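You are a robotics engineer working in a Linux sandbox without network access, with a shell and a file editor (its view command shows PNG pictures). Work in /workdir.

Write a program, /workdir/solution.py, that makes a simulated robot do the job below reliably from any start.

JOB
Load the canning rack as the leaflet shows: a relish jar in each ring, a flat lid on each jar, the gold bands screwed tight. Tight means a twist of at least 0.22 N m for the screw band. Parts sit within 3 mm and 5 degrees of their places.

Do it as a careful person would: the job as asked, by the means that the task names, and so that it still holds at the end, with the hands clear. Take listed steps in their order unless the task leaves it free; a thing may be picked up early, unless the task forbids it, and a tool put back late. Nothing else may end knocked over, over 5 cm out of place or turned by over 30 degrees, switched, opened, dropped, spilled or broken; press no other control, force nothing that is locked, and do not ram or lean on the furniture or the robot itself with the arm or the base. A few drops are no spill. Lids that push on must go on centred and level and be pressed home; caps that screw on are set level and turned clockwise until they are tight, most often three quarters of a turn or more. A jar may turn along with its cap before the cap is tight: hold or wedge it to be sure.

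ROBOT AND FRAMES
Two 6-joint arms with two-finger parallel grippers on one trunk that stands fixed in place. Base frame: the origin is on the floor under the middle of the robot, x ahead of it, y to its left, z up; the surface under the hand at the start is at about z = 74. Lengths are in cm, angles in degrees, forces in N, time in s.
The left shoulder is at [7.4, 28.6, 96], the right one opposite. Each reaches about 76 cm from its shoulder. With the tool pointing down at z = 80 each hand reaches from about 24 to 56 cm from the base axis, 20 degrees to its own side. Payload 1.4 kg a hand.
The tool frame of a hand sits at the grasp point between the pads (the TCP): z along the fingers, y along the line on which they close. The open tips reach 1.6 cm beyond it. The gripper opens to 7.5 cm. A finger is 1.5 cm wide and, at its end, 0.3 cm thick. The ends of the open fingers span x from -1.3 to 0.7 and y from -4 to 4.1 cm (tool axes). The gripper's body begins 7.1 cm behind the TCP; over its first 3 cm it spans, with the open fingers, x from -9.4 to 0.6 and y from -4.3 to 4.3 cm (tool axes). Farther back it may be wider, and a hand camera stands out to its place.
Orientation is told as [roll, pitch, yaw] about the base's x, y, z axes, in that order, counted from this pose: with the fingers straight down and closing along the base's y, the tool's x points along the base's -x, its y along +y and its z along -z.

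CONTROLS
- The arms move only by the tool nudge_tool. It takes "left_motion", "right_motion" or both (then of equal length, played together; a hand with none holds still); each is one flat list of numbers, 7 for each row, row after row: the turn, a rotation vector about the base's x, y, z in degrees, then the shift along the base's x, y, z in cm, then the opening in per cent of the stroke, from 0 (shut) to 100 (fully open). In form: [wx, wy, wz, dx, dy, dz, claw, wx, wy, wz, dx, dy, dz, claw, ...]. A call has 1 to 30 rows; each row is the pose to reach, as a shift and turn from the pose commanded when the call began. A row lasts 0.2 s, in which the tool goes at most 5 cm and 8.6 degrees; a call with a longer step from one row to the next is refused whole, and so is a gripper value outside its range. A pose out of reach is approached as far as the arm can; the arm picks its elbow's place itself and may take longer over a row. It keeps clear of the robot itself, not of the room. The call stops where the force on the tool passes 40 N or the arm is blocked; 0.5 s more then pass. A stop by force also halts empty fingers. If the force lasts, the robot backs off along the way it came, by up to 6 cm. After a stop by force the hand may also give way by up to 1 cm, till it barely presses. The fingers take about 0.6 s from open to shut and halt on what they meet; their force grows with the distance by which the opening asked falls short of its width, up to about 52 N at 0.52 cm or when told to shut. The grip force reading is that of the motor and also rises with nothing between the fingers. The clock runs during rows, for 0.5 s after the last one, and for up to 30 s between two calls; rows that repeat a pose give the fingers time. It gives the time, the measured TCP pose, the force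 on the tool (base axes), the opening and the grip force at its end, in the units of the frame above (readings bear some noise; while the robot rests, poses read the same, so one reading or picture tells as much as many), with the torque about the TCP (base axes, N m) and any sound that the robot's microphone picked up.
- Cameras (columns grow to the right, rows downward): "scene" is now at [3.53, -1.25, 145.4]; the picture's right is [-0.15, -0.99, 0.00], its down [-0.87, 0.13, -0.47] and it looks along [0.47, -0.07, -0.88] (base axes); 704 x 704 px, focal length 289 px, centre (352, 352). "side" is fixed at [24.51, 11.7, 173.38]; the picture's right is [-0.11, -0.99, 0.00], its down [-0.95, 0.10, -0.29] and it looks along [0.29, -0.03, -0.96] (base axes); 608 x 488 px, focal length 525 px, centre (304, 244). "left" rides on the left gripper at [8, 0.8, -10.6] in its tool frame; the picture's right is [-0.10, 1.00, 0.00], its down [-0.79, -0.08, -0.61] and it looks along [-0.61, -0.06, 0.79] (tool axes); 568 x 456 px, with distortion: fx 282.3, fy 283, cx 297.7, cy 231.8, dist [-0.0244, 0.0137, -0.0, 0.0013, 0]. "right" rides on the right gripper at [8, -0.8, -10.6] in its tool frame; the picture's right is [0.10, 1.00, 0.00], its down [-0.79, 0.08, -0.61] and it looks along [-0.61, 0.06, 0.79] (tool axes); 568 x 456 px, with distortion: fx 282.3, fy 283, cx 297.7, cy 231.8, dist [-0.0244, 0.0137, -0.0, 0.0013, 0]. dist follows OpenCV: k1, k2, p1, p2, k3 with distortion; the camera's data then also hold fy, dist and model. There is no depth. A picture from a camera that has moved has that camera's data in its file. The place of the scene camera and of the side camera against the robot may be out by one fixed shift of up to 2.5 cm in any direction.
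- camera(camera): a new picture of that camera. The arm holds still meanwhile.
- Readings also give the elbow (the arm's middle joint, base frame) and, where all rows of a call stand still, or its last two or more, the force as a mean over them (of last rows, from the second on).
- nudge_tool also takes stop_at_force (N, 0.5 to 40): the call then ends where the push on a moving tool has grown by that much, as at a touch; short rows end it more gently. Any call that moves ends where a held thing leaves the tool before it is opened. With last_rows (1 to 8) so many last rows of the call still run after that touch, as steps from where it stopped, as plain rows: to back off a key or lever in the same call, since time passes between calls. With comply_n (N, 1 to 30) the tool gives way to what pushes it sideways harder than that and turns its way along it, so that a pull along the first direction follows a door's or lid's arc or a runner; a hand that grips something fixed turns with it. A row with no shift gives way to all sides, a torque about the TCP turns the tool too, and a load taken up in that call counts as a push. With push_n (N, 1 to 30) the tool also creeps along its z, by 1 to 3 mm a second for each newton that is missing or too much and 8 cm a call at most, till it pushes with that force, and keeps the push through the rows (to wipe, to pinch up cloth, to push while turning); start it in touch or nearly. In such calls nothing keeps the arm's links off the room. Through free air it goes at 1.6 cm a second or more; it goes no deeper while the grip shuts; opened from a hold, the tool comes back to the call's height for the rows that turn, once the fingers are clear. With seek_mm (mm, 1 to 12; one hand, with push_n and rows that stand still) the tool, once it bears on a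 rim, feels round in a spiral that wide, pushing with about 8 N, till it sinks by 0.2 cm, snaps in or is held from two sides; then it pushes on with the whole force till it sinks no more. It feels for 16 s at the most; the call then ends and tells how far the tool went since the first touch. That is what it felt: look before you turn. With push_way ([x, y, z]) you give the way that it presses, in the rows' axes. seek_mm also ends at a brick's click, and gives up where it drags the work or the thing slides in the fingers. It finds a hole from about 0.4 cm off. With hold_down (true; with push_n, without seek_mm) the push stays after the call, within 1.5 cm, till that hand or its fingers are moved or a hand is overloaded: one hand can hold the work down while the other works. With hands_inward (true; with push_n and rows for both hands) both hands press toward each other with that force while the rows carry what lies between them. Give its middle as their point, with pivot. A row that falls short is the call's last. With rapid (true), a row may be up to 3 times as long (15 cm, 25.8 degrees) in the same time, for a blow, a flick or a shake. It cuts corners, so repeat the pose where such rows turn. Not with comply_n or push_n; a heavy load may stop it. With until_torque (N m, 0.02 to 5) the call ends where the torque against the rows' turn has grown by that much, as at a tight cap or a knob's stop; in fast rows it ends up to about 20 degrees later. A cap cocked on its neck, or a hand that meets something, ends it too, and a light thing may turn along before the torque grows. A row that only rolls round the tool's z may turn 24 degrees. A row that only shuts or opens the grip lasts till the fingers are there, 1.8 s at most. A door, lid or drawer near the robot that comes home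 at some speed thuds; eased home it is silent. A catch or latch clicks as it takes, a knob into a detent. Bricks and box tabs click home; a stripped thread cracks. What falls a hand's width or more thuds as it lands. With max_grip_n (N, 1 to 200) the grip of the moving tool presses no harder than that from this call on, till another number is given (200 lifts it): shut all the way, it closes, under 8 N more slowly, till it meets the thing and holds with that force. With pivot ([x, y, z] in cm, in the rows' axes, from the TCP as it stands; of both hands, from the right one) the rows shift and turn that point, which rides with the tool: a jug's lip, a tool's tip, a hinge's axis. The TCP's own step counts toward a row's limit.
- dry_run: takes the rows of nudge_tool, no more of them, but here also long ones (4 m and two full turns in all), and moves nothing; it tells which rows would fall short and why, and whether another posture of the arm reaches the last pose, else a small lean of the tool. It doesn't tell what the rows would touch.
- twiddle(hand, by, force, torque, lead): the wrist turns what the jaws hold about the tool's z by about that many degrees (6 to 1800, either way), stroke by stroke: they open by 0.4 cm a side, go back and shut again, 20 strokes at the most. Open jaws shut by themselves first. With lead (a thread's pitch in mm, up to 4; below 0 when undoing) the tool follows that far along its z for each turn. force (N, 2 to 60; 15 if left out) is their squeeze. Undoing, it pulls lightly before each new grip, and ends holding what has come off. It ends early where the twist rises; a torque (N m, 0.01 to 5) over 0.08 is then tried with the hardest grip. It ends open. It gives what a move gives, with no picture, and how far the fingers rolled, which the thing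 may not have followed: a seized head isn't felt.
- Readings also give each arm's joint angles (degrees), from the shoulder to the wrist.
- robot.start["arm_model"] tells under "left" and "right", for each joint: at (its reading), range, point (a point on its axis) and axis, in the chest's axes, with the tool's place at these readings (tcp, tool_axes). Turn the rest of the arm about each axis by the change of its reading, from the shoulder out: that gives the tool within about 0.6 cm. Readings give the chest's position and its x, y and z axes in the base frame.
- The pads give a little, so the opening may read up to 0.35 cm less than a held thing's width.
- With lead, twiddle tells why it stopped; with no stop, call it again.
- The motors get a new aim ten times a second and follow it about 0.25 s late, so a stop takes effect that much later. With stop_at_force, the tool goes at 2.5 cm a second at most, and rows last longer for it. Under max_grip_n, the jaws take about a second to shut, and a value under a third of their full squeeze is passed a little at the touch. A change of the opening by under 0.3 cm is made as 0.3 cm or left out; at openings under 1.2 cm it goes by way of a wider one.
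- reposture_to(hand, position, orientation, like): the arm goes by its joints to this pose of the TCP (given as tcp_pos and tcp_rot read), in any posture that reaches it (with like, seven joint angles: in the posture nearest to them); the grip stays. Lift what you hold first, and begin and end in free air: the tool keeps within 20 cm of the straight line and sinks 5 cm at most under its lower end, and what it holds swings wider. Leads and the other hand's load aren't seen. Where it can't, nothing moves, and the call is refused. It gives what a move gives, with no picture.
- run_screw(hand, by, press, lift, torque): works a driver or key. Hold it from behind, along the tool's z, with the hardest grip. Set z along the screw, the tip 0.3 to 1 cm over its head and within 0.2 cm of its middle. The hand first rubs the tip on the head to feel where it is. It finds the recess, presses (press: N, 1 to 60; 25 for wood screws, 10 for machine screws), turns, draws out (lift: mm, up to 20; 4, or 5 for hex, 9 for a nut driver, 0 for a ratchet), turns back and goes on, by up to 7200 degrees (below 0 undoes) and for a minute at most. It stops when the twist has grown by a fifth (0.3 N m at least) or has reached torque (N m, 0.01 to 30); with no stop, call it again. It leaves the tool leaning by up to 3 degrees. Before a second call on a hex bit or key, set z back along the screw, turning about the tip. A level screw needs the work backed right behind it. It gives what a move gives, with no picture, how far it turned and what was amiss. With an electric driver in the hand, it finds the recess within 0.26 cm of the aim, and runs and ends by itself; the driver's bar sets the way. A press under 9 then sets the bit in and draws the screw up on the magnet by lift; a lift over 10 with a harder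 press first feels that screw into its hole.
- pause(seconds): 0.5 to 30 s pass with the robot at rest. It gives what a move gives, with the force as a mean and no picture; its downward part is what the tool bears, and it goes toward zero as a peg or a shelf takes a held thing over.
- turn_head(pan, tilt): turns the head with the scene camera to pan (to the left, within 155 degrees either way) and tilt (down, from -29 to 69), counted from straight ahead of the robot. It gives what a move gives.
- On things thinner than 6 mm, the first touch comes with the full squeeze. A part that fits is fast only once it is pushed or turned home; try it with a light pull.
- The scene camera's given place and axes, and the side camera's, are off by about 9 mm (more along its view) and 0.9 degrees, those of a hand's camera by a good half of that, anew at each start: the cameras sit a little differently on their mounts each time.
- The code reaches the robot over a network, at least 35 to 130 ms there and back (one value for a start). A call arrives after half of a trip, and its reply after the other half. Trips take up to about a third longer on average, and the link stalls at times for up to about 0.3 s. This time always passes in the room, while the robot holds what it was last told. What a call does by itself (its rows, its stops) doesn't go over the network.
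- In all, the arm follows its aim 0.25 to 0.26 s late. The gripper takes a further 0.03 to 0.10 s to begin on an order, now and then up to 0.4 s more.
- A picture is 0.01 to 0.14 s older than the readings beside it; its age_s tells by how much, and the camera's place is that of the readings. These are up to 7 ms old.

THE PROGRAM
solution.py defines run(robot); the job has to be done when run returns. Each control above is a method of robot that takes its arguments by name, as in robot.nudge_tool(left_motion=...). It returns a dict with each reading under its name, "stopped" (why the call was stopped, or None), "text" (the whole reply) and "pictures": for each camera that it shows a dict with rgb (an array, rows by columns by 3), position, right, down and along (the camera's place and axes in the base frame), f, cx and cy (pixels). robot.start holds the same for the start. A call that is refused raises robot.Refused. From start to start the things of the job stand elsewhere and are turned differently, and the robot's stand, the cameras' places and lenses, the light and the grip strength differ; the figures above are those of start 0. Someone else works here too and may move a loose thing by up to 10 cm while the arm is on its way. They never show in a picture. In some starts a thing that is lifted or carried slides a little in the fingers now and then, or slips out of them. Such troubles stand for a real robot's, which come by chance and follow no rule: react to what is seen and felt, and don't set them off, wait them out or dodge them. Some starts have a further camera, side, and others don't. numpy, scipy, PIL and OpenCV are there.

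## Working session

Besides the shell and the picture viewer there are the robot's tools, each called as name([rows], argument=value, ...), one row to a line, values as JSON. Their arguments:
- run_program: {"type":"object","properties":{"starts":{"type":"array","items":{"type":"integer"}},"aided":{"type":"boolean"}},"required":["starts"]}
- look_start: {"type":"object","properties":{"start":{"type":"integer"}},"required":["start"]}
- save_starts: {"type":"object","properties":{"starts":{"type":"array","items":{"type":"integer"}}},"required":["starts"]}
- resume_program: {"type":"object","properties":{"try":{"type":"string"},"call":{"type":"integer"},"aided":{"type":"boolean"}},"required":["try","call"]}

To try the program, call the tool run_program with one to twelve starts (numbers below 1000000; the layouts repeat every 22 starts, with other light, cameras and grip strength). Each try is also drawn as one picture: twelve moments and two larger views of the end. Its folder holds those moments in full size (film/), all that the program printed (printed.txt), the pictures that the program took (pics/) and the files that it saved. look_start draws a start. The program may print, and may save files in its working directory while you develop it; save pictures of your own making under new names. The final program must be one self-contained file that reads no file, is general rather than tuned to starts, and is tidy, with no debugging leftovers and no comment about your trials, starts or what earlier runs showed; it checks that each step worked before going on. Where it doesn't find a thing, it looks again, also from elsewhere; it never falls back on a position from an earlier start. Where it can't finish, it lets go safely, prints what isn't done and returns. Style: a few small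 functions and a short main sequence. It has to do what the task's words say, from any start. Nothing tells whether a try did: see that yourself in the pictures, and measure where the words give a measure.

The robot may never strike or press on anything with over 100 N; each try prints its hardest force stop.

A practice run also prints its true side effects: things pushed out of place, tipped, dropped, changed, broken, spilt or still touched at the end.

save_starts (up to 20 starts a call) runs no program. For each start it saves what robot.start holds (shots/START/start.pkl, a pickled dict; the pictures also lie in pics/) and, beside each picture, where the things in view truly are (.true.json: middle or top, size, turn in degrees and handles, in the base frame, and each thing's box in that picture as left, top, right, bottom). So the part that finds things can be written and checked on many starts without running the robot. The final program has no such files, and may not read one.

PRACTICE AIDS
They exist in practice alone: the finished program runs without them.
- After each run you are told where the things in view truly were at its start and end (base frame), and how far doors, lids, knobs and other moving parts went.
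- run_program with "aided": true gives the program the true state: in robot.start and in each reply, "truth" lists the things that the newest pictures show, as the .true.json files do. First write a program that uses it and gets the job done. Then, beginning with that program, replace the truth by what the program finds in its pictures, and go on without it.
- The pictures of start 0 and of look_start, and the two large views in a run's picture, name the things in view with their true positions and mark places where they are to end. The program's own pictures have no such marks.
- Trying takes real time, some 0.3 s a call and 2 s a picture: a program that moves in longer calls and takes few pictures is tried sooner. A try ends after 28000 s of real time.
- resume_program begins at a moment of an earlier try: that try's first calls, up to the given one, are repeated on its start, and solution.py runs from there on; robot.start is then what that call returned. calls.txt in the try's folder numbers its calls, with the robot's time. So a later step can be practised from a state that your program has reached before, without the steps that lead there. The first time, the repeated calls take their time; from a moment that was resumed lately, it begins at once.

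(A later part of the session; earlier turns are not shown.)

run_program(starts=[44,45,46,48,49,50,51,52,53,54,55,57], aided=true)

```text
start 44: the program ran to its end; ended at 1173 s after 736 calls; force stops 1, the hardest at 40 N; side effects: cn band1 is still touched; picture: runs/031_start44/film.png
truly, at the start (base frame, cm): canning rack middle [57.5, 0.4, 76.6], turned -138.0 degrees; relish jar middle [54.5, 22.4, 77.9], turned 130.0 degrees; flat lid middle [29.4, -5.8, 76.4], turned -131.0 degrees; relish jar middle [65.8, 25.9, 77.9], turned 83.0 degrees; flat lid middle [23.8, -12.3, 76.4], turned -131.0 degrees; relish jar middle [38.2, 7.5, 77.9], turned -98.0 degrees; flat lid middle [35.7, -11.3, 76.4], turned -131.0 degrees; relish jar middle [76.9, 13.0, 77.9], turned -154.0 degrees; flat lid middle [30.1, -17.8, 76.4], turned -131.0 degrees; screw band middle [48.0, -18.1, 74.7], turned 134.0 degrees; screw band middle [33.1, -27.4, 74.7], turned -138.0 degrees; screw band middle [55.4, -31.4, 74.7], turned -160.0 degrees; screw band middle [41.8, -33.6, 74.7], turned 142.0 degrees; peg board middle [29.7, -11.8, 75.1], turned -131.0 degrees; white pizza box lid flap middle [21.6, -31.4, 74.1], turned to 0.0 degrees (shut 90.0, open 0.0); white pizza box lid middle [14.1, -38.9, 74.1], turned to 0.0 degrees (shut 90.0, open 0.0)
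truly, at the end (base frame, cm): canning rack middle [48.3, 1.1, 76.6], turned -154.0 degrees; relish jar middle [50.7, 7.7, 78.8], turned 96.0 degrees; flat lid middle [50.8, 7.9, 82.6], turned -32.0 degrees; relish jar middle [46.2, -5.6, 78.7], turned 35.0 degrees; flat lid middle [46.1, -5.5, 82.6], turned -117.0 degrees; relish jar middle [54.8, -1.0, 78.7], turned -10.0 degrees; flat lid middle [54.8, -1.0, 82.6], turned 29.0 degrees; relish jar middle [42.0, 3.0, 78.7], turned 168.0 degrees; flat lid middle [41.9, 3.0, 82.6], turned -46.0 degrees; screw band middle [50.7, 7.7, 83.4], turned -161.0 degrees; screw band middle [33.1, -27.4, 74.7], turned -138.0 degrees; screw band middle [54.8, -1.0, 82.2], turned -49.0 degrees; screw band middle [36.1, -35.8, 74.7], turned 138.0 degrees; peg board middle [29.7, -11.8, 75.1], turned -131.0 degrees; canning leaflet middle [80.7, -16.4, 87.3], turned -136.0 degrees
truly, parts that move: white pizza box lid flap turns from 90 (shut) to 0 (open) degrees: 0 at the start, 0 to 0 on the way, 0 at the end; white pizza box lid turns from 90 (shut) to 0 (open) degrees: 0 at the start, 0 to 0 on the way, 0 at the end; white pizza box right lid wing turns from 90 (shut) to 0 (open) degrees: 0 at the start, 0 to 0 on the way, 0 at the end; white pizza box left lid wing turns from 90 (shut) to 0 (open) degrees: 0 at the start, 0 to 0 on the way, 0 at the end

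start 45: the program ran to its end; ended at 1167 s after 741 calls; force stops 0; side effects: cn band3 is still touched; picture: runs/031_start45/film.png
truly, at the start (base frame, cm): canning rack middle [39.0, 12.0, 76.6], turned -88.0 degrees; relish jar middle [42.4, 43.0, 77.9], turned 113.0 degrees; flat lid middle [25.9, -9.6, 76.4], turned -101.0 degrees; relish jar middle [54.8, 44.2, 77.9], turned -173.0 degrees; flat lid middle [24.3, -18.0, 76.4], turned -101.0 degrees; relish jar middle [32.6, 30.0, 77.9], turned 137.0 degrees; flat lid middle [34.1, -11.1, 76.4], turned -101.0 degrees; relish jar middle [53.8, 31.5, 77.9], turned 34.0 degrees; flat lid middle [32.5, -19.6, 76.4], turned -101.0 degrees; screw band middle [43.0, -9.0, 74.7], turned -90.0 degrees; screw band middle [46.6, -17.2, 74.7], turned -85.0 degrees; screw band middle [54.9, -6.7, 74.7], turned 86.0 degrees; screw band middle [63.6, -14.1, 74.7], turned 141.0 degrees; white pizza box left lid wing middle [27.4, -42.2, 74.1], turned to 0.0 degrees (shut 90.0, open 0.0); white pizza box lid middle [37.5, -42.5, 74.1], turned to 0.0 degrees (shut 90.0, open 0.0); white pizza box left back ear middle [26.5, -53.6, 74.1], turned to 0.0 degrees (shut 90.0, open 0.0)
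truly, at the end (base frame, cm): canning rack middle [39.0, 12.0, 76.6], turned -88.0 degrees; relish jar middle [34.3, 16.5, 78.7], turned 98.0 degrees; flat lid middle [34.6, 7.1, 82.6], turned 11.0 degrees; relish jar middle [43.8, 17.1, 78.7], turned -137.0 degrees; flat lid middle [44.2, 7.2, 82.6], turned -158.0 degrees; relish jar middle [44.2, 7.2, 78.7], turned -51.0 degrees; flat lid middle [43.7, 17.1, 82.6], turned 145.0 degrees; relish jar middle [34.6, 7.0, 78.7], turned -6.0 degrees; flat lid middle [34.3, 16.4, 82.6], turned 27.0 degrees; screw band middle [44.2, 7.2, 82.2], turned 62.0 degrees; screw band middle [43.8, 17.1, 82.2], turned 45.0 degrees; screw band middle [34.4, 6.7, 83.5], turned -170.0 degrees; screw band middle [63.6, -14.1, 74.7], turned 141.0 degrees; peg board middle [29.2, -14.6, 75.1], turned -101.0 degrees; canning leaflet middle [69.9, 16.9, 87.3], turned -89.0 degrees; white pizza box lid flap middle [37.5, -31.9, 74.1], turned to 0.0 degrees (shut 90.0, open 0.0)
truly, parts that move: white pizza box left lid wing turns from 90 (shut) to 0 (open) degrees: 0 at the start, 0 to 0 on the way, 0 at the end; white pizza box lid turns from 90 (shut) to 0 (open) degrees: 0 at the start, 0 to 0 on the way, 0 at the end; white pizza box left back ear turns from 90 (shut) to 0 (open) degrees: 0 at the start, 0 to 0 on the way, 0 at the end; white pizza box lid flap turns from 90 (shut) to 0 (open) degrees: 0 at the start, 0 to 0 on the way, 0 at the end; white pizza box right lid wing turns from 90 (shut) to 0 (open) degrees: 0 at the start, 0 to 0 on the way, 0 at the end

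start 46: the program ran to its end; ended at 995 s after 634 calls; force stops 0; side effects: cn band2 is still touched; picture: runs/031_start46/film.png
truly, at the start (base frame, cm): canning rack middle [48.6, 2.9, 76.6], turned -89.0 degrees; relish jar middle [29.3, 2.9, 77.9], turned -147.0 degrees; flat lid middle [29.7, -14.9, 76.4], turned -93.0 degrees; relish jar middle [43.6, 22.4, 77.9], turned -66.0 degrees; flat lid middle [29.3, -23.5, 76.4], turned -93.0 degrees; relish jar middle [45.0, 36.5, 77.9], turned -60.0 degrees; flat lid middle [38.1, -15.4, 76.4], turned -93.0 degrees; relish jar middle [55.1, 20.5, 77.9], turned -117.0 degrees; flat lid middle [37.7, -23.9, 76.4], turned -93.0 degrees; screw band middle [48.0, -14.0, 74.7], turned -90.0 degrees; screw band middle [63.1, -30.2, 74.7], turned 47.0 degrees; screw band middle [59.0, -17.6, 74.7], turned 108.0 degrees; screw band middle [48.1, -23.6, 74.7], turned -50.0 degrees; peg board middle [33.7, -19.4, 75.1], turned -93.0 degrees; white pizza box lid flap middle [42.5, -36.9, 74.1], turned to 0.0 degrees (shut 90.0, open 0.0); white pizza box left lid wing middle [32.4, -47.2, 74.1], turned to 0.0 degrees (shut 90.0, open 0.0)
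truly, at the end (base frame, cm): canning rack middle [48.6, 2.9, 76.6], turned -89.0 degrees; relish jar middle [53.6, -1.7, 78.7], turned 8.0 degrees; flat lid middle [44.0, -2.2, 82.6], turned -29.0 degrees; relish jar middle [53.5, 7.6, 78.8], turned -79.0 degrees; flat lid middle [43.7, 7.3, 82.6], turned -59.0 degrees; relish jar middle [43.7, 7.4, 78.7], turned -161.0 degrees; flat lid middle [53.7, 7.7, 82.6], turned -13.0 degrees; relish jar middle [44.1, -2.2, 78.7], turned -145.0 degrees; flat lid middle [53.7, -1.7, 82.6], turned 148.0 degrees; screw band middle [48.0, -14.0, 74.7], turned -90.0 degrees; screw band middle [53.2, 7.7, 83.5], turned 147.0 degrees; screw band middle [53.6, -1.7, 82.2], turned -105.0 degrees; screw band middle [48.1, -23.6, 74.7], turned -50.0 degrees; canning leaflet middle [74.8, 8.7, 87.3], turned -90.0 degrees; white pizza box left lid wing middle [32.4, -47.2, 74.1], turned to 0.0 degrees (shut 90.0, open 0.0); peg board middle [33.7, -19.4, 75.1], turned -93.0 degrees
truly, parts that move: white pizza box lid flap turns from 90 (shut) to 0 (open) degrees: 0 at the start, 0 to 0 on the way, 0 at the end; white pizza box left lid wing turns from 90 (shut) to 0 (open) degrees: 0 at the start, 0 to 0 on the way, 0 at the end; white pizza box right lid wing turns from 90 (shut) to 0 (open) degrees: 0 at the start, 0 to 0 on the way, 0 at the end; white pizza box lid turns from 90 (shut) to 0 (open) degrees: 0 at the start, 0 to 0 on the way, 0 at the end

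start 48: the program ran to its end; ended at 869 s after 586 calls; force stops 0; side effects: cn band1 is still touched; picture: runs/031_start48/film.png
truly, at the start (base frame, cm): canning rack middle [37.7, 10.4, 76.6], turned -90.0 degrees; relish jar middle [32.1, 40.4, 77.9], turned -46.0 degrees; flat lid middle [22.9, -9.5, 76.4], turned -90.0 degrees; relish jar middle [35.7, 31.0, 77.9], turned -83.0 degrees; flat lid middle [22.9, -18.1, 76.4], turned -90.0 degrees; relish jar middle [50.3, 32.8, 77.9], turned -65.0 degrees; flat lid middle [31.3, -9.5, 76.4], turned -90.0 degrees; relish jar middle [56.2, 19.6, 77.9], turned 17.0 degrees; flat lid middle [31.3, -18.1, 76.4], turned -90.0 degrees; screw band middle [41.7, -7.8, 74.7], turned -89.0 degrees; screw band middle [55.2, 3.5, 74.7], turned -53.0 degrees; screw band middle [52.4, -6.4, 74.7], turned -158.0 degrees; screw band middle [65.8, -22.9, 74.7], turned -11.0 degrees; peg board middle [27.1, -13.8, 75.1], turned -90.0 degrees; white pizza box lid flap middle [37.5, -31.9, 74.1], turned to 0.0 degrees (shut 90.0, open 0.0); white pizza box left lid wing middle [27.4, -42.2, 74.1], turned to 0.0 degrees (shut 90.0, open 0.0)
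truly, at the end (base frame, cm): canning rack middle [37.8, 10.4, 76.6], turned -90.0 degrees; relish jar middle [33.0, 15.3, 78.7], turned -85.0 degrees; flat lid middle [33.0, 15.3, 82.6], turned 58.0 degrees; relish jar middle [33.1, 5.5, 78.7], turned -127.0 degrees; flat lid middle [33.1, 5.5, 82.6], turned 49.0 degrees; relish jar middle [42.8, 5.5, 78.7], turned -102.0 degrees; flat lid middle [42.5, 15.1, 82.6], turned 21.0 degrees; relish jar middle [42.5, 15.2, 78.7], turned -3.0 degrees; flat lid middle [42.9, 5.5, 82.6], turned 6.0 degrees; screw band middle [42.7, 5.6, 83.4], turned -20.0 degrees; screw band middle [55.2, 3.5, 74.7], turned -53.0 degrees; screw band middle [52.4, -6.4, 74.7], turned -158.0 degrees; screw band middle [65.8, -22.9, 74.7], turned -11.0 degrees; peg board middle [27.1, -13.8, 75.1], turned -90.0 degrees; white pizza box left lid wing middle [27.4, -42.2, 74.1], turned to 0.0 degrees (shut 90.0, open 0.0); canning leaflet middle [72.0, 10.2, 87.3], turned -92.0 degrees
truly, parts that move: white pizza box lid flap turns from 90 (shut) to 0 (open) degrees: 0 at the start, 0 to 0 on the way, 0 at the end; white pizza box left lid wing turns from 90 (shut) to 0 (open) degrees: 0 at the start, 0 to 0 on the way, 0 at the end; white pizza box lid turns from 90 (shut) to 0 (open) degrees: 0 at the start, 0 to 0 on the way, 0 at the end

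start 49: the program ran to its end; ended at 1225 s after 722 calls; force stops 0; side effects: cn band2 is still touched; picture: runs/031_start49/film.png
truly, at the start (base frame, cm): canning rack middle [55.1, -1.9, 76.6], turned -142.0 degrees; relish jar middle [44.0, 12.4, 77.9], turned -40.0 degrees; flat lid middle [26.8, -7.0, 76.4], turned -137.0 degrees; relish jar middle [66.1, 16.7, 77.9], turned -57.0 degrees; flat lid middle [20.5, -12.9, 76.4], turned -137.0 degrees; relish jar middle [67.7, 29.3, 77.9], turned 27.0 degrees; flat lid middle [32.5, -13.2, 76.4], turned -137.0 degrees; relish jar middle [76.0, 12.0, 77.9], turned 73.0 degrees; flat lid middle [26.2, -19.0, 76.4], turned -137.0 degrees; screw band middle [38.5, -42.3, 74.7], turned 130.0 degrees; screw band middle [34.3, 2.9, 74.7], turned 80.0 degrees; screw band middle [59.1, -36.2, 74.7], turned 106.0 degrees; screw band middle [47.9, -25.3, 74.7], turned 113.0 degrees; peg board middle [26.5, -13.0, 75.1], turned -137.0 degrees; white pizza box lid flap middle [21.6, -31.4, 74.1], turned to 0.0 degrees (shut 90.0, open 0.0); white pizza box right lid wing middle [21.4, -45.8, 74.1], turned to 0.0 degrees (shut 90.0, open 0.0)
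truly, at the end (base frame, cm): canning rack middle [50.2, -3.6, 76.6], turned -110.0 degrees; relish jar middle [56.3, -0.5, 78.7], turned 157.0 degrees; flat lid middle [53.3, -9.7, 82.6], turned 63.0 degrees; relish jar middle [47.5, 2.5, 78.7], turned -59.0 degrees; flat lid middle [44.2, -6.6, 82.6], turned -65.0 degrees; relish jar middle [44.3, -6.6, 78.7], turned -19.0 degrees; flat lid middle [56.2, -0.6, 82.6], turned 113.0 degrees; relish jar middle [53.3, -9.7, 78.7], turned -68.0 degrees; flat lid middle [47.6, 2.4, 82.6], turned -14.0 degrees; screw band middle [53.3, -9.7, 82.2], turned -25.0 degrees; screw band middle [47.4, 2.5, 83.5], turned 155.0 degrees; screw band middle [59.1, -36.2, 74.7], turned 106.0 degrees; screw band middle [56.3, -0.5, 82.2], turned -83.0 degrees; white pizza box lid flap middle [21.6, -31.4, 74.1], turned to 0.0 degrees (shut 90.0, open 0.0); peg board middle [26.5, -13.0, 75.1], turned -137.0 degrees; white pizza box right lid wing middle [21.4, -45.8, 74.1], turned to 0.0 degrees (shut 90.0, open 0.0)
truly, parts that move: white pizza box lid flap turns from 90 (shut) to 0 (open) degrees: 0 at the start, 0 to 0 on the way, 0 at the end; white pizza box right lid wing turns from 90 (shut) to 0 (open) degrees: 0 at the start, 0 to 0 on the way, 0 at the end; white pizza box lid turns from 90 (shut) to 0 (open) degrees: 0 at the start, 0 to 0 on the way, 0 at the end; white pizza box left lid wing turns from 90 (shut) to 0 (open) degrees: 0 at the start, 0 to 0 on the way, 0 at the end

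start 50: the program ran to its end; ended at 561 s after 329 calls; force stops 0; side effects: none; picture: runs/031_start50/film.png
truly, at the start (base frame, cm): canning rack middle [47.6, -1.7, 76.6], turned -121.0 degrees; relish jar middle [60.5, 25.1, 77.9], turned -138.0 degrees; flat lid middle [24.7, -10.3, 76.4], turned -137.0 degrees; relish jar middle [69.2, -7.7, 77.9], turned 34.0 degrees; flat lid middle [18.5, -16.2, 76.4], turned -137.0 degrees; relish jar middle [61.2, 13.2, 77.9], turned -50.0 degrees; flat lid middle [30.5, -16.4, 76.4], turned -137.0 degrees; relish jar middle [75.1, 9.0, 77.9], turned 69.0 degrees; flat lid middle [24.2, -22.3, 76.4], turned -137.0 degrees; screw band middle [42.7, -25.7, 74.7], turned -125.0 degrees; screw band middle [28.2, -31.2, 74.7], turned -142.0 degrees; screw band middle [61.3, -15.7, 74.7], turned -48.0 degrees; screw band middle [43.4, -45.6, 74.7], turned -112.0 degrees; peg board middle [24.5, -16.3, 75.1], turned -137.0 degrees; white pizza box lid flap middle [18.1, -35.0, 74.1], turned to 0.0 degrees (shut 90.0, open 0.0); white pizza box lid middle [10.6, -42.5, 74.1], turned to 0.0 degrees (shut 90.0, open 0.0)
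truly, at the end (base frame, cm): canning rack middle [47.6, -1.7, 76.6], turned -121.0 degrees; relish jar middle [49.5, -8.4, 78.7], turned 146.0 degrees; flat lid middle [49.3, -8.2, 82.7], turned -136.0 degrees; relish jar middle [46.0, 5.1, 78.7], turned 125.0 degrees; flat lid middle [18.5, -16.2, 76.4], turned -137.0 degrees; relish jar middle [54.4, -0.1, 78.7], turned -65.0 degrees; flat lid middle [47.3, -2.3, 75.0], turned -70.0 degrees; relish jar middle [41.2, -3.5, 78.7], turned 43.0 degrees; flat lid middle [41.2, -3.5, 82.6], turned -112.0 degrees; screw band middle [42.7, -25.7, 74.7], turned -125.0 degrees; screw band middle [28.2, -31.2, 74.7], turned -142.0 degrees; screw band middle [61.3, -15.7, 74.7], turned -48.0 degrees; screw band middle [43.4, -45.6, 74.7], turned -112.0 degrees; white pizza box lid flap middle [18.1, -35.0, 74.1], turned to 0.0 degrees (shut 90.0, open 0.0); white pizza box lid middle [10.6, -42.5, 74.1], turned to 0.0 degrees (shut 90.0, open 0.0); white pizza box right lid wing middle [17.9, -49.4, 74.1], turned to 0.0 degrees (shut 90.0, open 0.0)
truly, parts that move: white pizza box lid flap turns from 90 (shut) to 0 (open) degrees: 0 at the start, 0 to 0 on the way, 0 at the end; white pizza box lid turns from 90 (shut) to 0 (open) degrees: 0 at the start, 0 to 0 on the way, 0 at the end; white pizza box right lid wing turns from 90 (shut) to 0 (open) degrees: 0 at the start, 0 to 0 on the way, 0 at the end; white pizza box left lid wing turns from 90 (shut) to 0 (open) degrees: 0 at the start, 0 to 0 on the way, 0 at the end

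start 51: the program ran to its end; ended at 646 s after 359 calls; force stops 0; side effects: none; picture: runs/031_start51/film.png
truly, at the start (base frame, cm): canning rack middle [38.5, 35.0, 76.6], turned -90.0 degrees; relish jar middle [29.0, 68.9, 77.9], turned 149.0 degrees; flat lid middle [25.0, 16.4, 76.4], turned -98.0 degrees; relish jar middle [50.0, 54.5, 77.9], turned 26.0 degrees; flat lid middle [23.9, 7.9, 76.4], turned -98.0 degrees; relish jar middle [47.7, 66.3, 77.9], turned -29.0 degrees; flat lid middle [33.4, 15.3, 76.4], turned -98.0 degrees; relish jar middle [22.0, 44.0, 77.9], turned 96.0 degrees; flat lid middle [32.2, 6.7, 76.4], turned -98.0 degrees; screw band middle [54.7, 32.9, 74.7], turned 20.0 degrees; screw band middle [45.1, 2.1, 74.7], turned -110.0 degrees; screw band middle [58.9, 1.8, 74.7], turned -75.0 degrees; screw band middle [43.2, 12.9, 74.7], turned 70.0 degrees; peg board middle [28.6, 11.6, 75.1], turned -98.0 degrees; white pizza box lid flap middle [37.5, -6.9, 74.1], turned to 0.0 degrees (shut 90.0, open 0.0); white pizza box left lid wing middle [27.4, -17.2, 74.1], turned to 0.0 degrees (shut 90.0, open 0.0)
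truly, at the end (base frame, cm): canning rack middle [38.5, 35.0, 76.6], turned -90.0 degrees; relish jar middle [33.9, 39.8, 78.7], turned 90.0 degrees; flat lid middle [27.3, 18.2, 75.9], turned -83.0 degrees; relish jar middle [33.9, 30.2, 78.7], turned 8.0 degrees; flat lid middle [34.0, 39.8, 82.6], turned 79.0 degrees; relish jar middle [43.5, 30.2, 78.7], turned -84.0 degrees; flat lid middle [43.6, 39.8, 82.7], turned 18.0 degrees; relish jar middle [43.3, 39.7, 78.7], turned 81.0 degrees; flat lid middle [43.6, 30.2, 82.6], turned 18.0 degrees; screw band middle [54.7, 32.9, 74.7], turned 20.0 degrees; screw band middle [45.1, 2.1, 74.7], turned -110.0 degrees; screw band middle [58.9, 1.8, 74.7], turned -75.0 degrees; screw band middle [43.2, 12.9, 74.7], turned 70.0 degrees; white pizza box left back ear middle [26.5, -28.6, 74.1], turned to 0.0 degrees (shut 90.0, open 0.0); white pizza box left side middle [26.4, -40.2, 74.1], turned to 0.0 degrees (shut 90.0, open 0.0); white pizza box back wall middle [37.5, -28.6, 74.1], turned to -0.0 degrees (shut 90.0, open 0.0)
truly, parts that move: white pizza box lid flap turns from 90 (shut) to 0 (open) degrees: 0 at the start, 0 to 0 on the way, 0 at the end; white pizza box left lid wing turns from 90 (shut) to 0 (open) degrees: 0 at the start, 0 to 0 on the way, 0 at the end; white pizza box left back ear turns from 90 (shut) to 0 (open) degrees: 0 at the start, 0 to 0 on the way, 0 at the end; white pizza box left side turns from 90 (shut) to 0 (open) degrees: 0 at the start, 0 to 0 on the way, 0 at the end; white pizza box back wall turns from 90 (shut) to 0 (open) degrees: -0 at the start, -0 to -0 on the way, -0 at the end; white pizza box lid turns from 90 (shut) to 0 (open) degrees: 0 at the start, 0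 to 0 on the way, 0 at the end; white pizza box right lid wing turns from 90 (shut) to 0 (open) degrees: 0 at the start, 0 to 0 on the way, 0 at the end

start 52: the program ran to its end; ended at 932 s after 613 calls; force stops 0; side effects: cn band4 is still touched; picture: runs/031_start52/film.png
truly, at the start (base frame, cm): canning rack middle [50.1, 5.1, 76.6], turned -136.0 degrees; relish jar middle [54.7, 26.6, 77.9], turned -68.0 degrees; flat lid middle [26.8, 0.4, 76.4], turned -129.0 degrees; relish jar middle [40.7, 18.5, 77.9], turned 144.0 degrees; flat lid middle [21.4, -6.2, 76.4], turned -129.0 degrees; relish jar middle [65.4, 21.8, 77.9], turned -50.0 degrees; flat lid middle [33.3, -4.9, 76.4], turned -129.0 degrees; relish jar middle [76.1, 24.9, 77.9], turned 40.0 degrees; flat lid middle [27.9, -11.6, 76.4], turned -129.0 degrees; screw band middle [38.4, -22.8, 74.7], turned -48.0 degrees; screw band middle [59.3, -9.5, 74.7], turned -12.0 degrees; screw band middle [34.1, -34.0, 74.7], turned -119.0 degrees; screw band middle [46.7, -16.2, 74.7], turned 20.0 degrees; peg board middle [27.3, -5.6, 75.1], turned -129.0 degrees; white pizza box lid flap middle [21.6, -24.4, 74.1], turned to 0.0 degrees (shut 90.0, open 0.0); white pizza box lid middle [14.1, -31.9, 74.1], turned to 0.0 degrees (shut 90.0, open 0.0)
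truly, at the end (base frame, cm): canning rack middle [50.1, 5.1, 76.6], turned -136.0 degrees; relish jar middle [57.1, 4.9, 78.7], turned -90.0 degrees; flat lid middle [50.3, 11.7, 82.6], turned -26.0 degrees; relish jar middle [50.2, -1.8, 78.7], turned 126.0 degrees; flat lid middle [43.4, 5.0, 82.6], turned 76.0 degrees; relish jar middle [50.3, 11.7, 78.7], turned -64.0 degrees; flat lid middle [57.2, 4.8, 82.6], turned -62.0 degrees; relish jar middle [43.4, 5.0, 78.7], turned 10.0 degrees; flat lid middle [50.2, -1.8, 82.6], turned -111.0 degrees; screw band middle [57.0, 20.8, 74.7], turned -10.0 degrees; screw band middle [59.3, -9.5, 74.7], turned -12.0 degrees; screw band middle [34.1, -34.0, 74.7], turned -119.0 degrees; screw band middle [56.9, 5.0, 83.5], turned 94.0 degrees; white pizza box right lid wing middle [21.5, -38.8, 74.1], turned to 0.0 degrees (shut 90.0, open 0.0); canning leaflet middle [76.5, -16.8, 87.3], turned -134.0 degrees; white pizza box lid flap middle [21.6, -24.4, 74.1], turned to 0.0 degrees (shut 90.0, open 0.0)
truly, parts that move: white pizza box lid flap turns from 90 (shut) to 0 (open) degrees: 0 at the start, 0 to 0 on the way, 0 at the end; white pizza box lid turns from 90 (shut) to 0 (open) degrees: 0 at the start, 0 to 0 on the way, 0 at the end; white pizza box right lid wing turns from 90 (shut) to 0 (open) degrees: 0 at the start, 0 to 0 on the way, 0 at the end; white pizza box left lid wing turns from 90 (shut) to 0 (open) degrees: 0 at the start, 0 to 0 on the way, 0 at the end

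start 53: the program ran to its end; ended at 1127 s after 744 calls; force stops 0; side effects: cn lid1 is still touched; cn band3 is still touched; picture: runs/031_start53/film.png
truly, at the start (base frame, cm): canning rack middle [43.0, 3.7, 76.6], turned -87.0 degrees; relish jar middle [31.5, 33.2, 77.9], turned -153.0 degrees; flat lid middle [31.1, -15.6, 76.4], turned -98.0 degrees; relish jar middle [42.3, 37.7, 77.9], turned 1.0 degrees; flat lid middle [29.9, -24.1, 76.4], turned -98.0 degrees; relish jar middle [57.2, 25.8, 77.9], turned 135.0 degrees; flat lid middle [39.4, -16.8, 76.4], turned -98.0 degrees; relish jar middle [53.1, 36.0, 77.9], turned 77.0 degrees; flat lid middle [38.2, -25.4, 76.4], turned -98.0 degrees; screw band middle [59.7, 8.6, 74.7], turned 84.0 degrees; screw band middle [54.9, -18.5, 74.7], turned -98.0 degrees; screw band middle [63.7, -19.5, 74.7], turned 65.0 degrees; screw band middle [66.6, -30.7, 74.7], turned -153.0 degrees; white pizza box left lid wing middle [32.4, -47.2, 74.1], turned to 0.0 degrees (shut 90.0, open 0.0); white pizza box left back ear middle [31.5, -58.6, 74.1], turned to 0.0 degrees (shut 90.0, open 0.0); white pizza box lid middle [42.5, -47.5, 74.1], turned to 0.0 degrees (shut 90.0, open 0.0)
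truly, at the end (base frame, cm): canning rack middle [43.0, 3.7, 76.6], turned -87.0 degrees; relish jar middle [38.7, -1.5, 78.7], turned 133.0 degrees; flat lid middle [47.9, 8.9, 82.6], turned 10.0 degrees; relish jar middle [37.9, 8.1, 78.7], turned -27.0 degrees; flat lid middle [37.9, 8.0, 82.6], turned -45.0 degrees; relish jar middle [48.2, -1.0, 78.7], turned -128.0 degrees; flat lid middle [43.4, -4.9, 75.0], turned -18.0 degrees; relish jar middle [47.8, 8.8, 78.7], turned 51.0 degrees; flat lid middle [38.6, -1.5, 82.6], turned 22.0 degrees; screw band middle [59.7, 8.6, 74.7], turned 84.0 degrees; screw band middle [48.2, -1.0, 82.2], turned 20.0 degrees; screw band middle [47.5, 8.5, 83.5], turned 144.0 degrees; screw band middle [66.6, -30.7, 74.7], turned -153.0 degrees; canning leaflet middle [75.8, 8.9, 87.3], turned -90.0 degrees; peg board middle [34.6, -20.5, 75.1], turned -98.0 degrees
truly, parts that move: white pizza box left lid wing turns from 90 (shut) to 0 (open) degrees: 0 at the start, 0 to 0 on the way, 0 at the end; white pizza box left back ear turns from 90 (shut) to 0 (open) degrees: 0 at the start, 0 to 0 on the way, 0 at the end; white pizza box lid turns from 90 (shut) to 0 (open) degrees: 0 at the start, 0 to 0 on the way, 0 at the end; white pizza box lid flap turns from 90 (shut) to 0 (open) degrees: 0 at the start, 0 to 0 on the way, 0 at the end; white pizza box right lid wing turns from 90 (shut) to 0 (open) degrees: 0 at the start, 0 to 0 on the way, 0 at the end

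start 54: the program ran to its end; ended at 162 s after 98 calls; force stops 0; side effects: cn jar2 is still touched; picture: runs/031_start54/film.png
truly, at the start (base frame, cm): canning rack middle [54.2, 3.5, 76.6], turned -144.0 degrees; relish jar middle [59.6, 31.1, 77.9], turned 160.0 degrees; flat lid middle [29.1, 0.0, 76.4], turned -143.0 degrees; relish jar middle [69.1, 26.8, 77.9], turned 153.0 degrees; flat lid middle [22.3, -5.2, 76.4], turned -143.0 degrees; relish jar middle [75.6, 14.1, 77.9], turned -43.0 degrees; flat lid middle [34.2, -6.7, 76.4], turned -143.0 degrees; relish jar middle [79.6, 23.7, 77.9], turned 77.0 degrees; flat lid middle [27.4, -11.9, 76.4], turned -143.0 degrees; screw band middle [37.3, 14.6, 74.7], turned -32.0 degrees; screw band middle [40.4, -15.0, 74.7], turned 121.0 degrees; screw band middle [49.8, -19.7, 74.7], turned -132.0 degrees; screw band middle [33.2, -20.9, 74.7], turned 59.0 degrees; peg board middle [28.2, -5.9, 75.1], turned -143.0 degrees; white pizza box lid flap middle [21.6, -24.4, 74.1], turned to 0.0 degrees (shut 90.0, open 0.0); white pizza box lid middle [14.1, -31.9, 74.1], turned to 0.0 degrees (shut 90.0, open 0.0)
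truly, at the end (base frame, cm): canning rack middle [54.2, 3.5, 76.6], turned -144.0 degrees; relish jar middle [61.1, 2.3, 78.7], turned 133.0 degrees; flat lid middle [29.1, 0.0, 76.4], turned -143.0 degrees; relish jar middle [56.7, 21.5, 78.7], turned 134.0 degrees; flat lid middle [22.3, -5.2, 76.4], turned -143.0 degrees; relish jar middle [75.6, 14.1, 77.9], turned -43.0 degrees; flat lid middle [34.2, -6.7, 76.4], turned -143.0 degrees; relish jar middle [79.6, 23.7, 77.9], turned 77.0 degrees; flat lid middle [27.4, -11.9, 76.4], turned -143.0 degrees; screw band middle [37.3, 14.6, 74.7], turned -32.0 degrees; screw band middle [40.4, -15.0, 74.7], turned 121.0 degrees; screw band middle [49.8, -19.7, 74.7], turned -132.0 degrees; screw band middle [33.2, -20.9, 74.7], turned 59.0 degrees; white pizza box right lid wing middle [21.5, -38.8, 74.1], turned to 0.0 degrees (shut 90.0, open 0.0); white pizza box lid flap middle [21.6, -24.4, 74.1], turned to 0.0 degrees (shut 90.0, open 0.0); white pizza box lid middle [14.1, -31.9, 74.1], turned to 0.0 degrees (shut 90.0, open 0.0)
truly, parts that move: white pizza box lid flap turns from 90 (shut) to 0 (open) degrees: 0 at the start, 0 to 0 on the way, 0 at the end; white pizza box lid turns from 90 (shut) to 0 (open) degrees: 0 at the start, 0 to 0 on the way, 0 at the end; white pizza box right lid wing turns from 90 (shut) to 0 (open) degrees: 0 at the start, 0 to 0 on the way, 0 at the end

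start 55: the program ran to its end; ended at 1504 s after 875 calls; force stops 0; side effects: cn jar2 is still touched; cn band3 is still touched; picture: runs/031_start55/film.png
truly, at the start (base frame, cm): canning rack middle [50.5, -0.2, 76.6], turned -129.0 degrees; relish jar middle [58.3, 22.0, 77.9], turned -29.0 degrees; flat lid middle [25.3, -9.7, 76.4], turned -130.0 degrees; relish jar middle [66.5, 30.1, 77.9], turned -27.0 degrees; flat lid middle [19.8, -16.3, 76.4], turned -130.0 degrees; relish jar middle [73.5, 4.1, 77.9], turned 15.0 degrees; flat lid middle [31.8, -15.1, 76.4], turned -130.0 degrees; relish jar middle [69.0, 17.7, 77.9], turned 118.0 degrees; flat lid middle [26.3, -21.7, 76.4], turned -130.0 degrees; screw band middle [47.3, -25.9, 74.7], turned -48.0 degrees; screw band middle [40.4, -20.7, 74.7], turned -119.0 degrees; screw band middle [52.0, -40.6, 74.7], turned 105.0 degrees; screw band middle [36.0, -38.7, 74.7], turned -5.0 degrees; peg board middle [25.8, -15.7, 75.1], turned -130.0 degrees; white pizza box lid flap middle [21.6, -31.4, 74.1], turned to 0.0 degrees (shut 90.0, open 0.0); white pizza box lid middle [14.1, -38.9, 74.1], turned to 0.0 degrees (shut 90.0, open 0.0)
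truly, at the end (base frame, cm): canning rack middle [49.1, -1.5, 76.6], turned -115.0 degrees; relish jar middle [55.7, 0.8, 78.7], turned 179.0 degrees; flat lid middle [51.6, -8.0, 82.6], turned 37.0 degrees; relish jar middle [47.0, 5.1, 78.7], turned 28.0 degrees; flat lid middle [42.8, -3.7, 82.6], turned -135.0 degrees; relish jar middle [42.8, -3.7, 78.7], turned -164.0 degrees; flat lid middle [55.7, 0.8, 82.6], turned 154.0 degrees; relish jar middle [51.6, -8.0, 78.7], turned -93.0 degrees; flat lid middle [47.0, 5.1, 82.6], turned 101.0 degrees; screw band middle [51.6, -8.0, 82.2], turned 98.0 degrees; screw band middle [55.7, 0.8, 82.2], turned 71.0 degrees; screw band middle [47.0, 5.1, 82.2], turned -137.0 degrees; screw band middle [42.8, -3.7, 82.2], turned -164.0 degrees; peg board middle [25.8, -15.7, 75.1], turned -130.0 degrees; canning leaflet middle [80.0, -19.1, 87.3], turned -130.0 degrees; white pizza box lid flap middle [21.6, -31.4, 74.1], turned to 0.0 degrees (shut 90.0, open 0.0)
truly, parts that move: white pizza box lid flap turns from 90 (shut) to 0 (open) degrees: 0 at the start, 0 to 0 on the way, 0 at the end; white pizza box lid turns from 90 (shut) to 0 (open) degrees: 0 at the start, 0 to 0 on the way, 0 at the end; white pizza box right lid wing turns from 90 (shut) to 0 (open) degrees: 0 at the start, 0 to 0 on the way, 0 at the end; white pizza box left lid wing turns from 90 (shut) to 0 (open) degrees: 0 at the start, 0 to 0 on the way, 0 at the end

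start 57: the program ran to its end; ended at 899 s after 569 calls; force stops 0; side effects: none; picture: runs/031_start57/film.png
truly, at the start (base frame, cm): canning rack middle [37.3, 7.5, 76.6], turned -3.0 degrees; relish jar middle [33.6, 42.1, 77.9], turned -47.0 degrees; flat lid middle [25.0, -11.2, 76.4], turned -97.0 degrees; relish jar middle [35.4, 26.9, 77.9], turned 15.0 degrees; flat lid middle [23.9, -19.7, 76.4], turned -97.0 degrees; relish jar middle [44.4, 25.9, 77.9], turned -9.0 degrees; flat lid middle [33.3, -12.2, 76.4], turned -97.0 degrees; relish jar middle [53.5, 30.3, 77.9], turned -89.0 degrees; flat lid middle [32.3, -20.7, 76.4], turned -97.0 degrees; screw band middle [46.7, -10.7, 74.7], turned -89.0 degrees; screw band middle [56.9, -3.8, 74.7], turned -152.0 degrees; screw band middle [62.7, -19.0, 74.7], turned 149.0 degrees; screw band middle [48.9, -21.2, 74.7], turned 138.0 degrees; peg board middle [28.6, -16.0, 75.1], turned -97.0 degrees; white pizza box lid flap middle [37.5, -31.9, 74.1], turned to 0.0 degrees (shut 90.0, open 0.0); canning leaflet middle [72.6, 11.7, 87.3], turned -90.0 degrees
truly, at the end (base frame, cm): canning rack middle [37.3, 7.5, 76.6], turned -3.0 degrees; relish jar middle [32.9, 12.4, 78.7], turned -82.0 degrees; flat lid middle [32.9, 12.5, 82.6], turned 25.0 degrees; relish jar middle [42.0, 2.7, 78.7], turned -167.0 degrees; flat lid middle [42.4, 12.4, 82.6], turned 13.0 degrees; relish jar middle [42.4, 12.3, 78.7], turned -30.0 degrees; flat lid middle [42.0, 2.6, 82.6], turned -175.0 degrees; relish jar middle [32.4, 2.8, 78.7], turned -138.0 degrees; flat lid middle [32.3, 2.8, 82.6], turned 20.0 degrees; screw band middle [42.0, 2.7, 82.2], turned 92.0 degrees; screw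 band middle [50.8, -1.4, 74.7], turned -117.0 degrees; screw band middle [64.4, -25.6, 74.7], turned 149.0 degrees; screw band middle [54.2, -10.3, 74.7], turned 149.0 degrees; white pizza box lid flap middle [37.5, -31.9, 74.1], turned to 0.0 degrees (shut 90.0, open 0.0); white pizza box right lid wing middle [47.6, -42.2, 74.1], turned to 0.0 degrees (shut 90.0, open 0.0); peg board middle [28.6, -16.0, 75.1], turned -97.0 degrees
truly, parts that move: white pizza box lid flap turns from 90 (shut) to 0 (open) degrees: 0 at the start, 0 to 0 on the way, 0 at the end; white pizza box left lid wing turns from 90 (shut) to 0 (open) degrees: 0 at the start, 0 to 0 on the way, 0 at the end; white pizza box lid turns from 90 (shut) to 0 (open) degrees: 0 at the start, 0 to 0 on the way, 0 at the end; white pizza box right lid wing turns from 90 (shut) to 0 (open) degrees: 0 at the start, 0 to 0 on the way, 0 at the end
```

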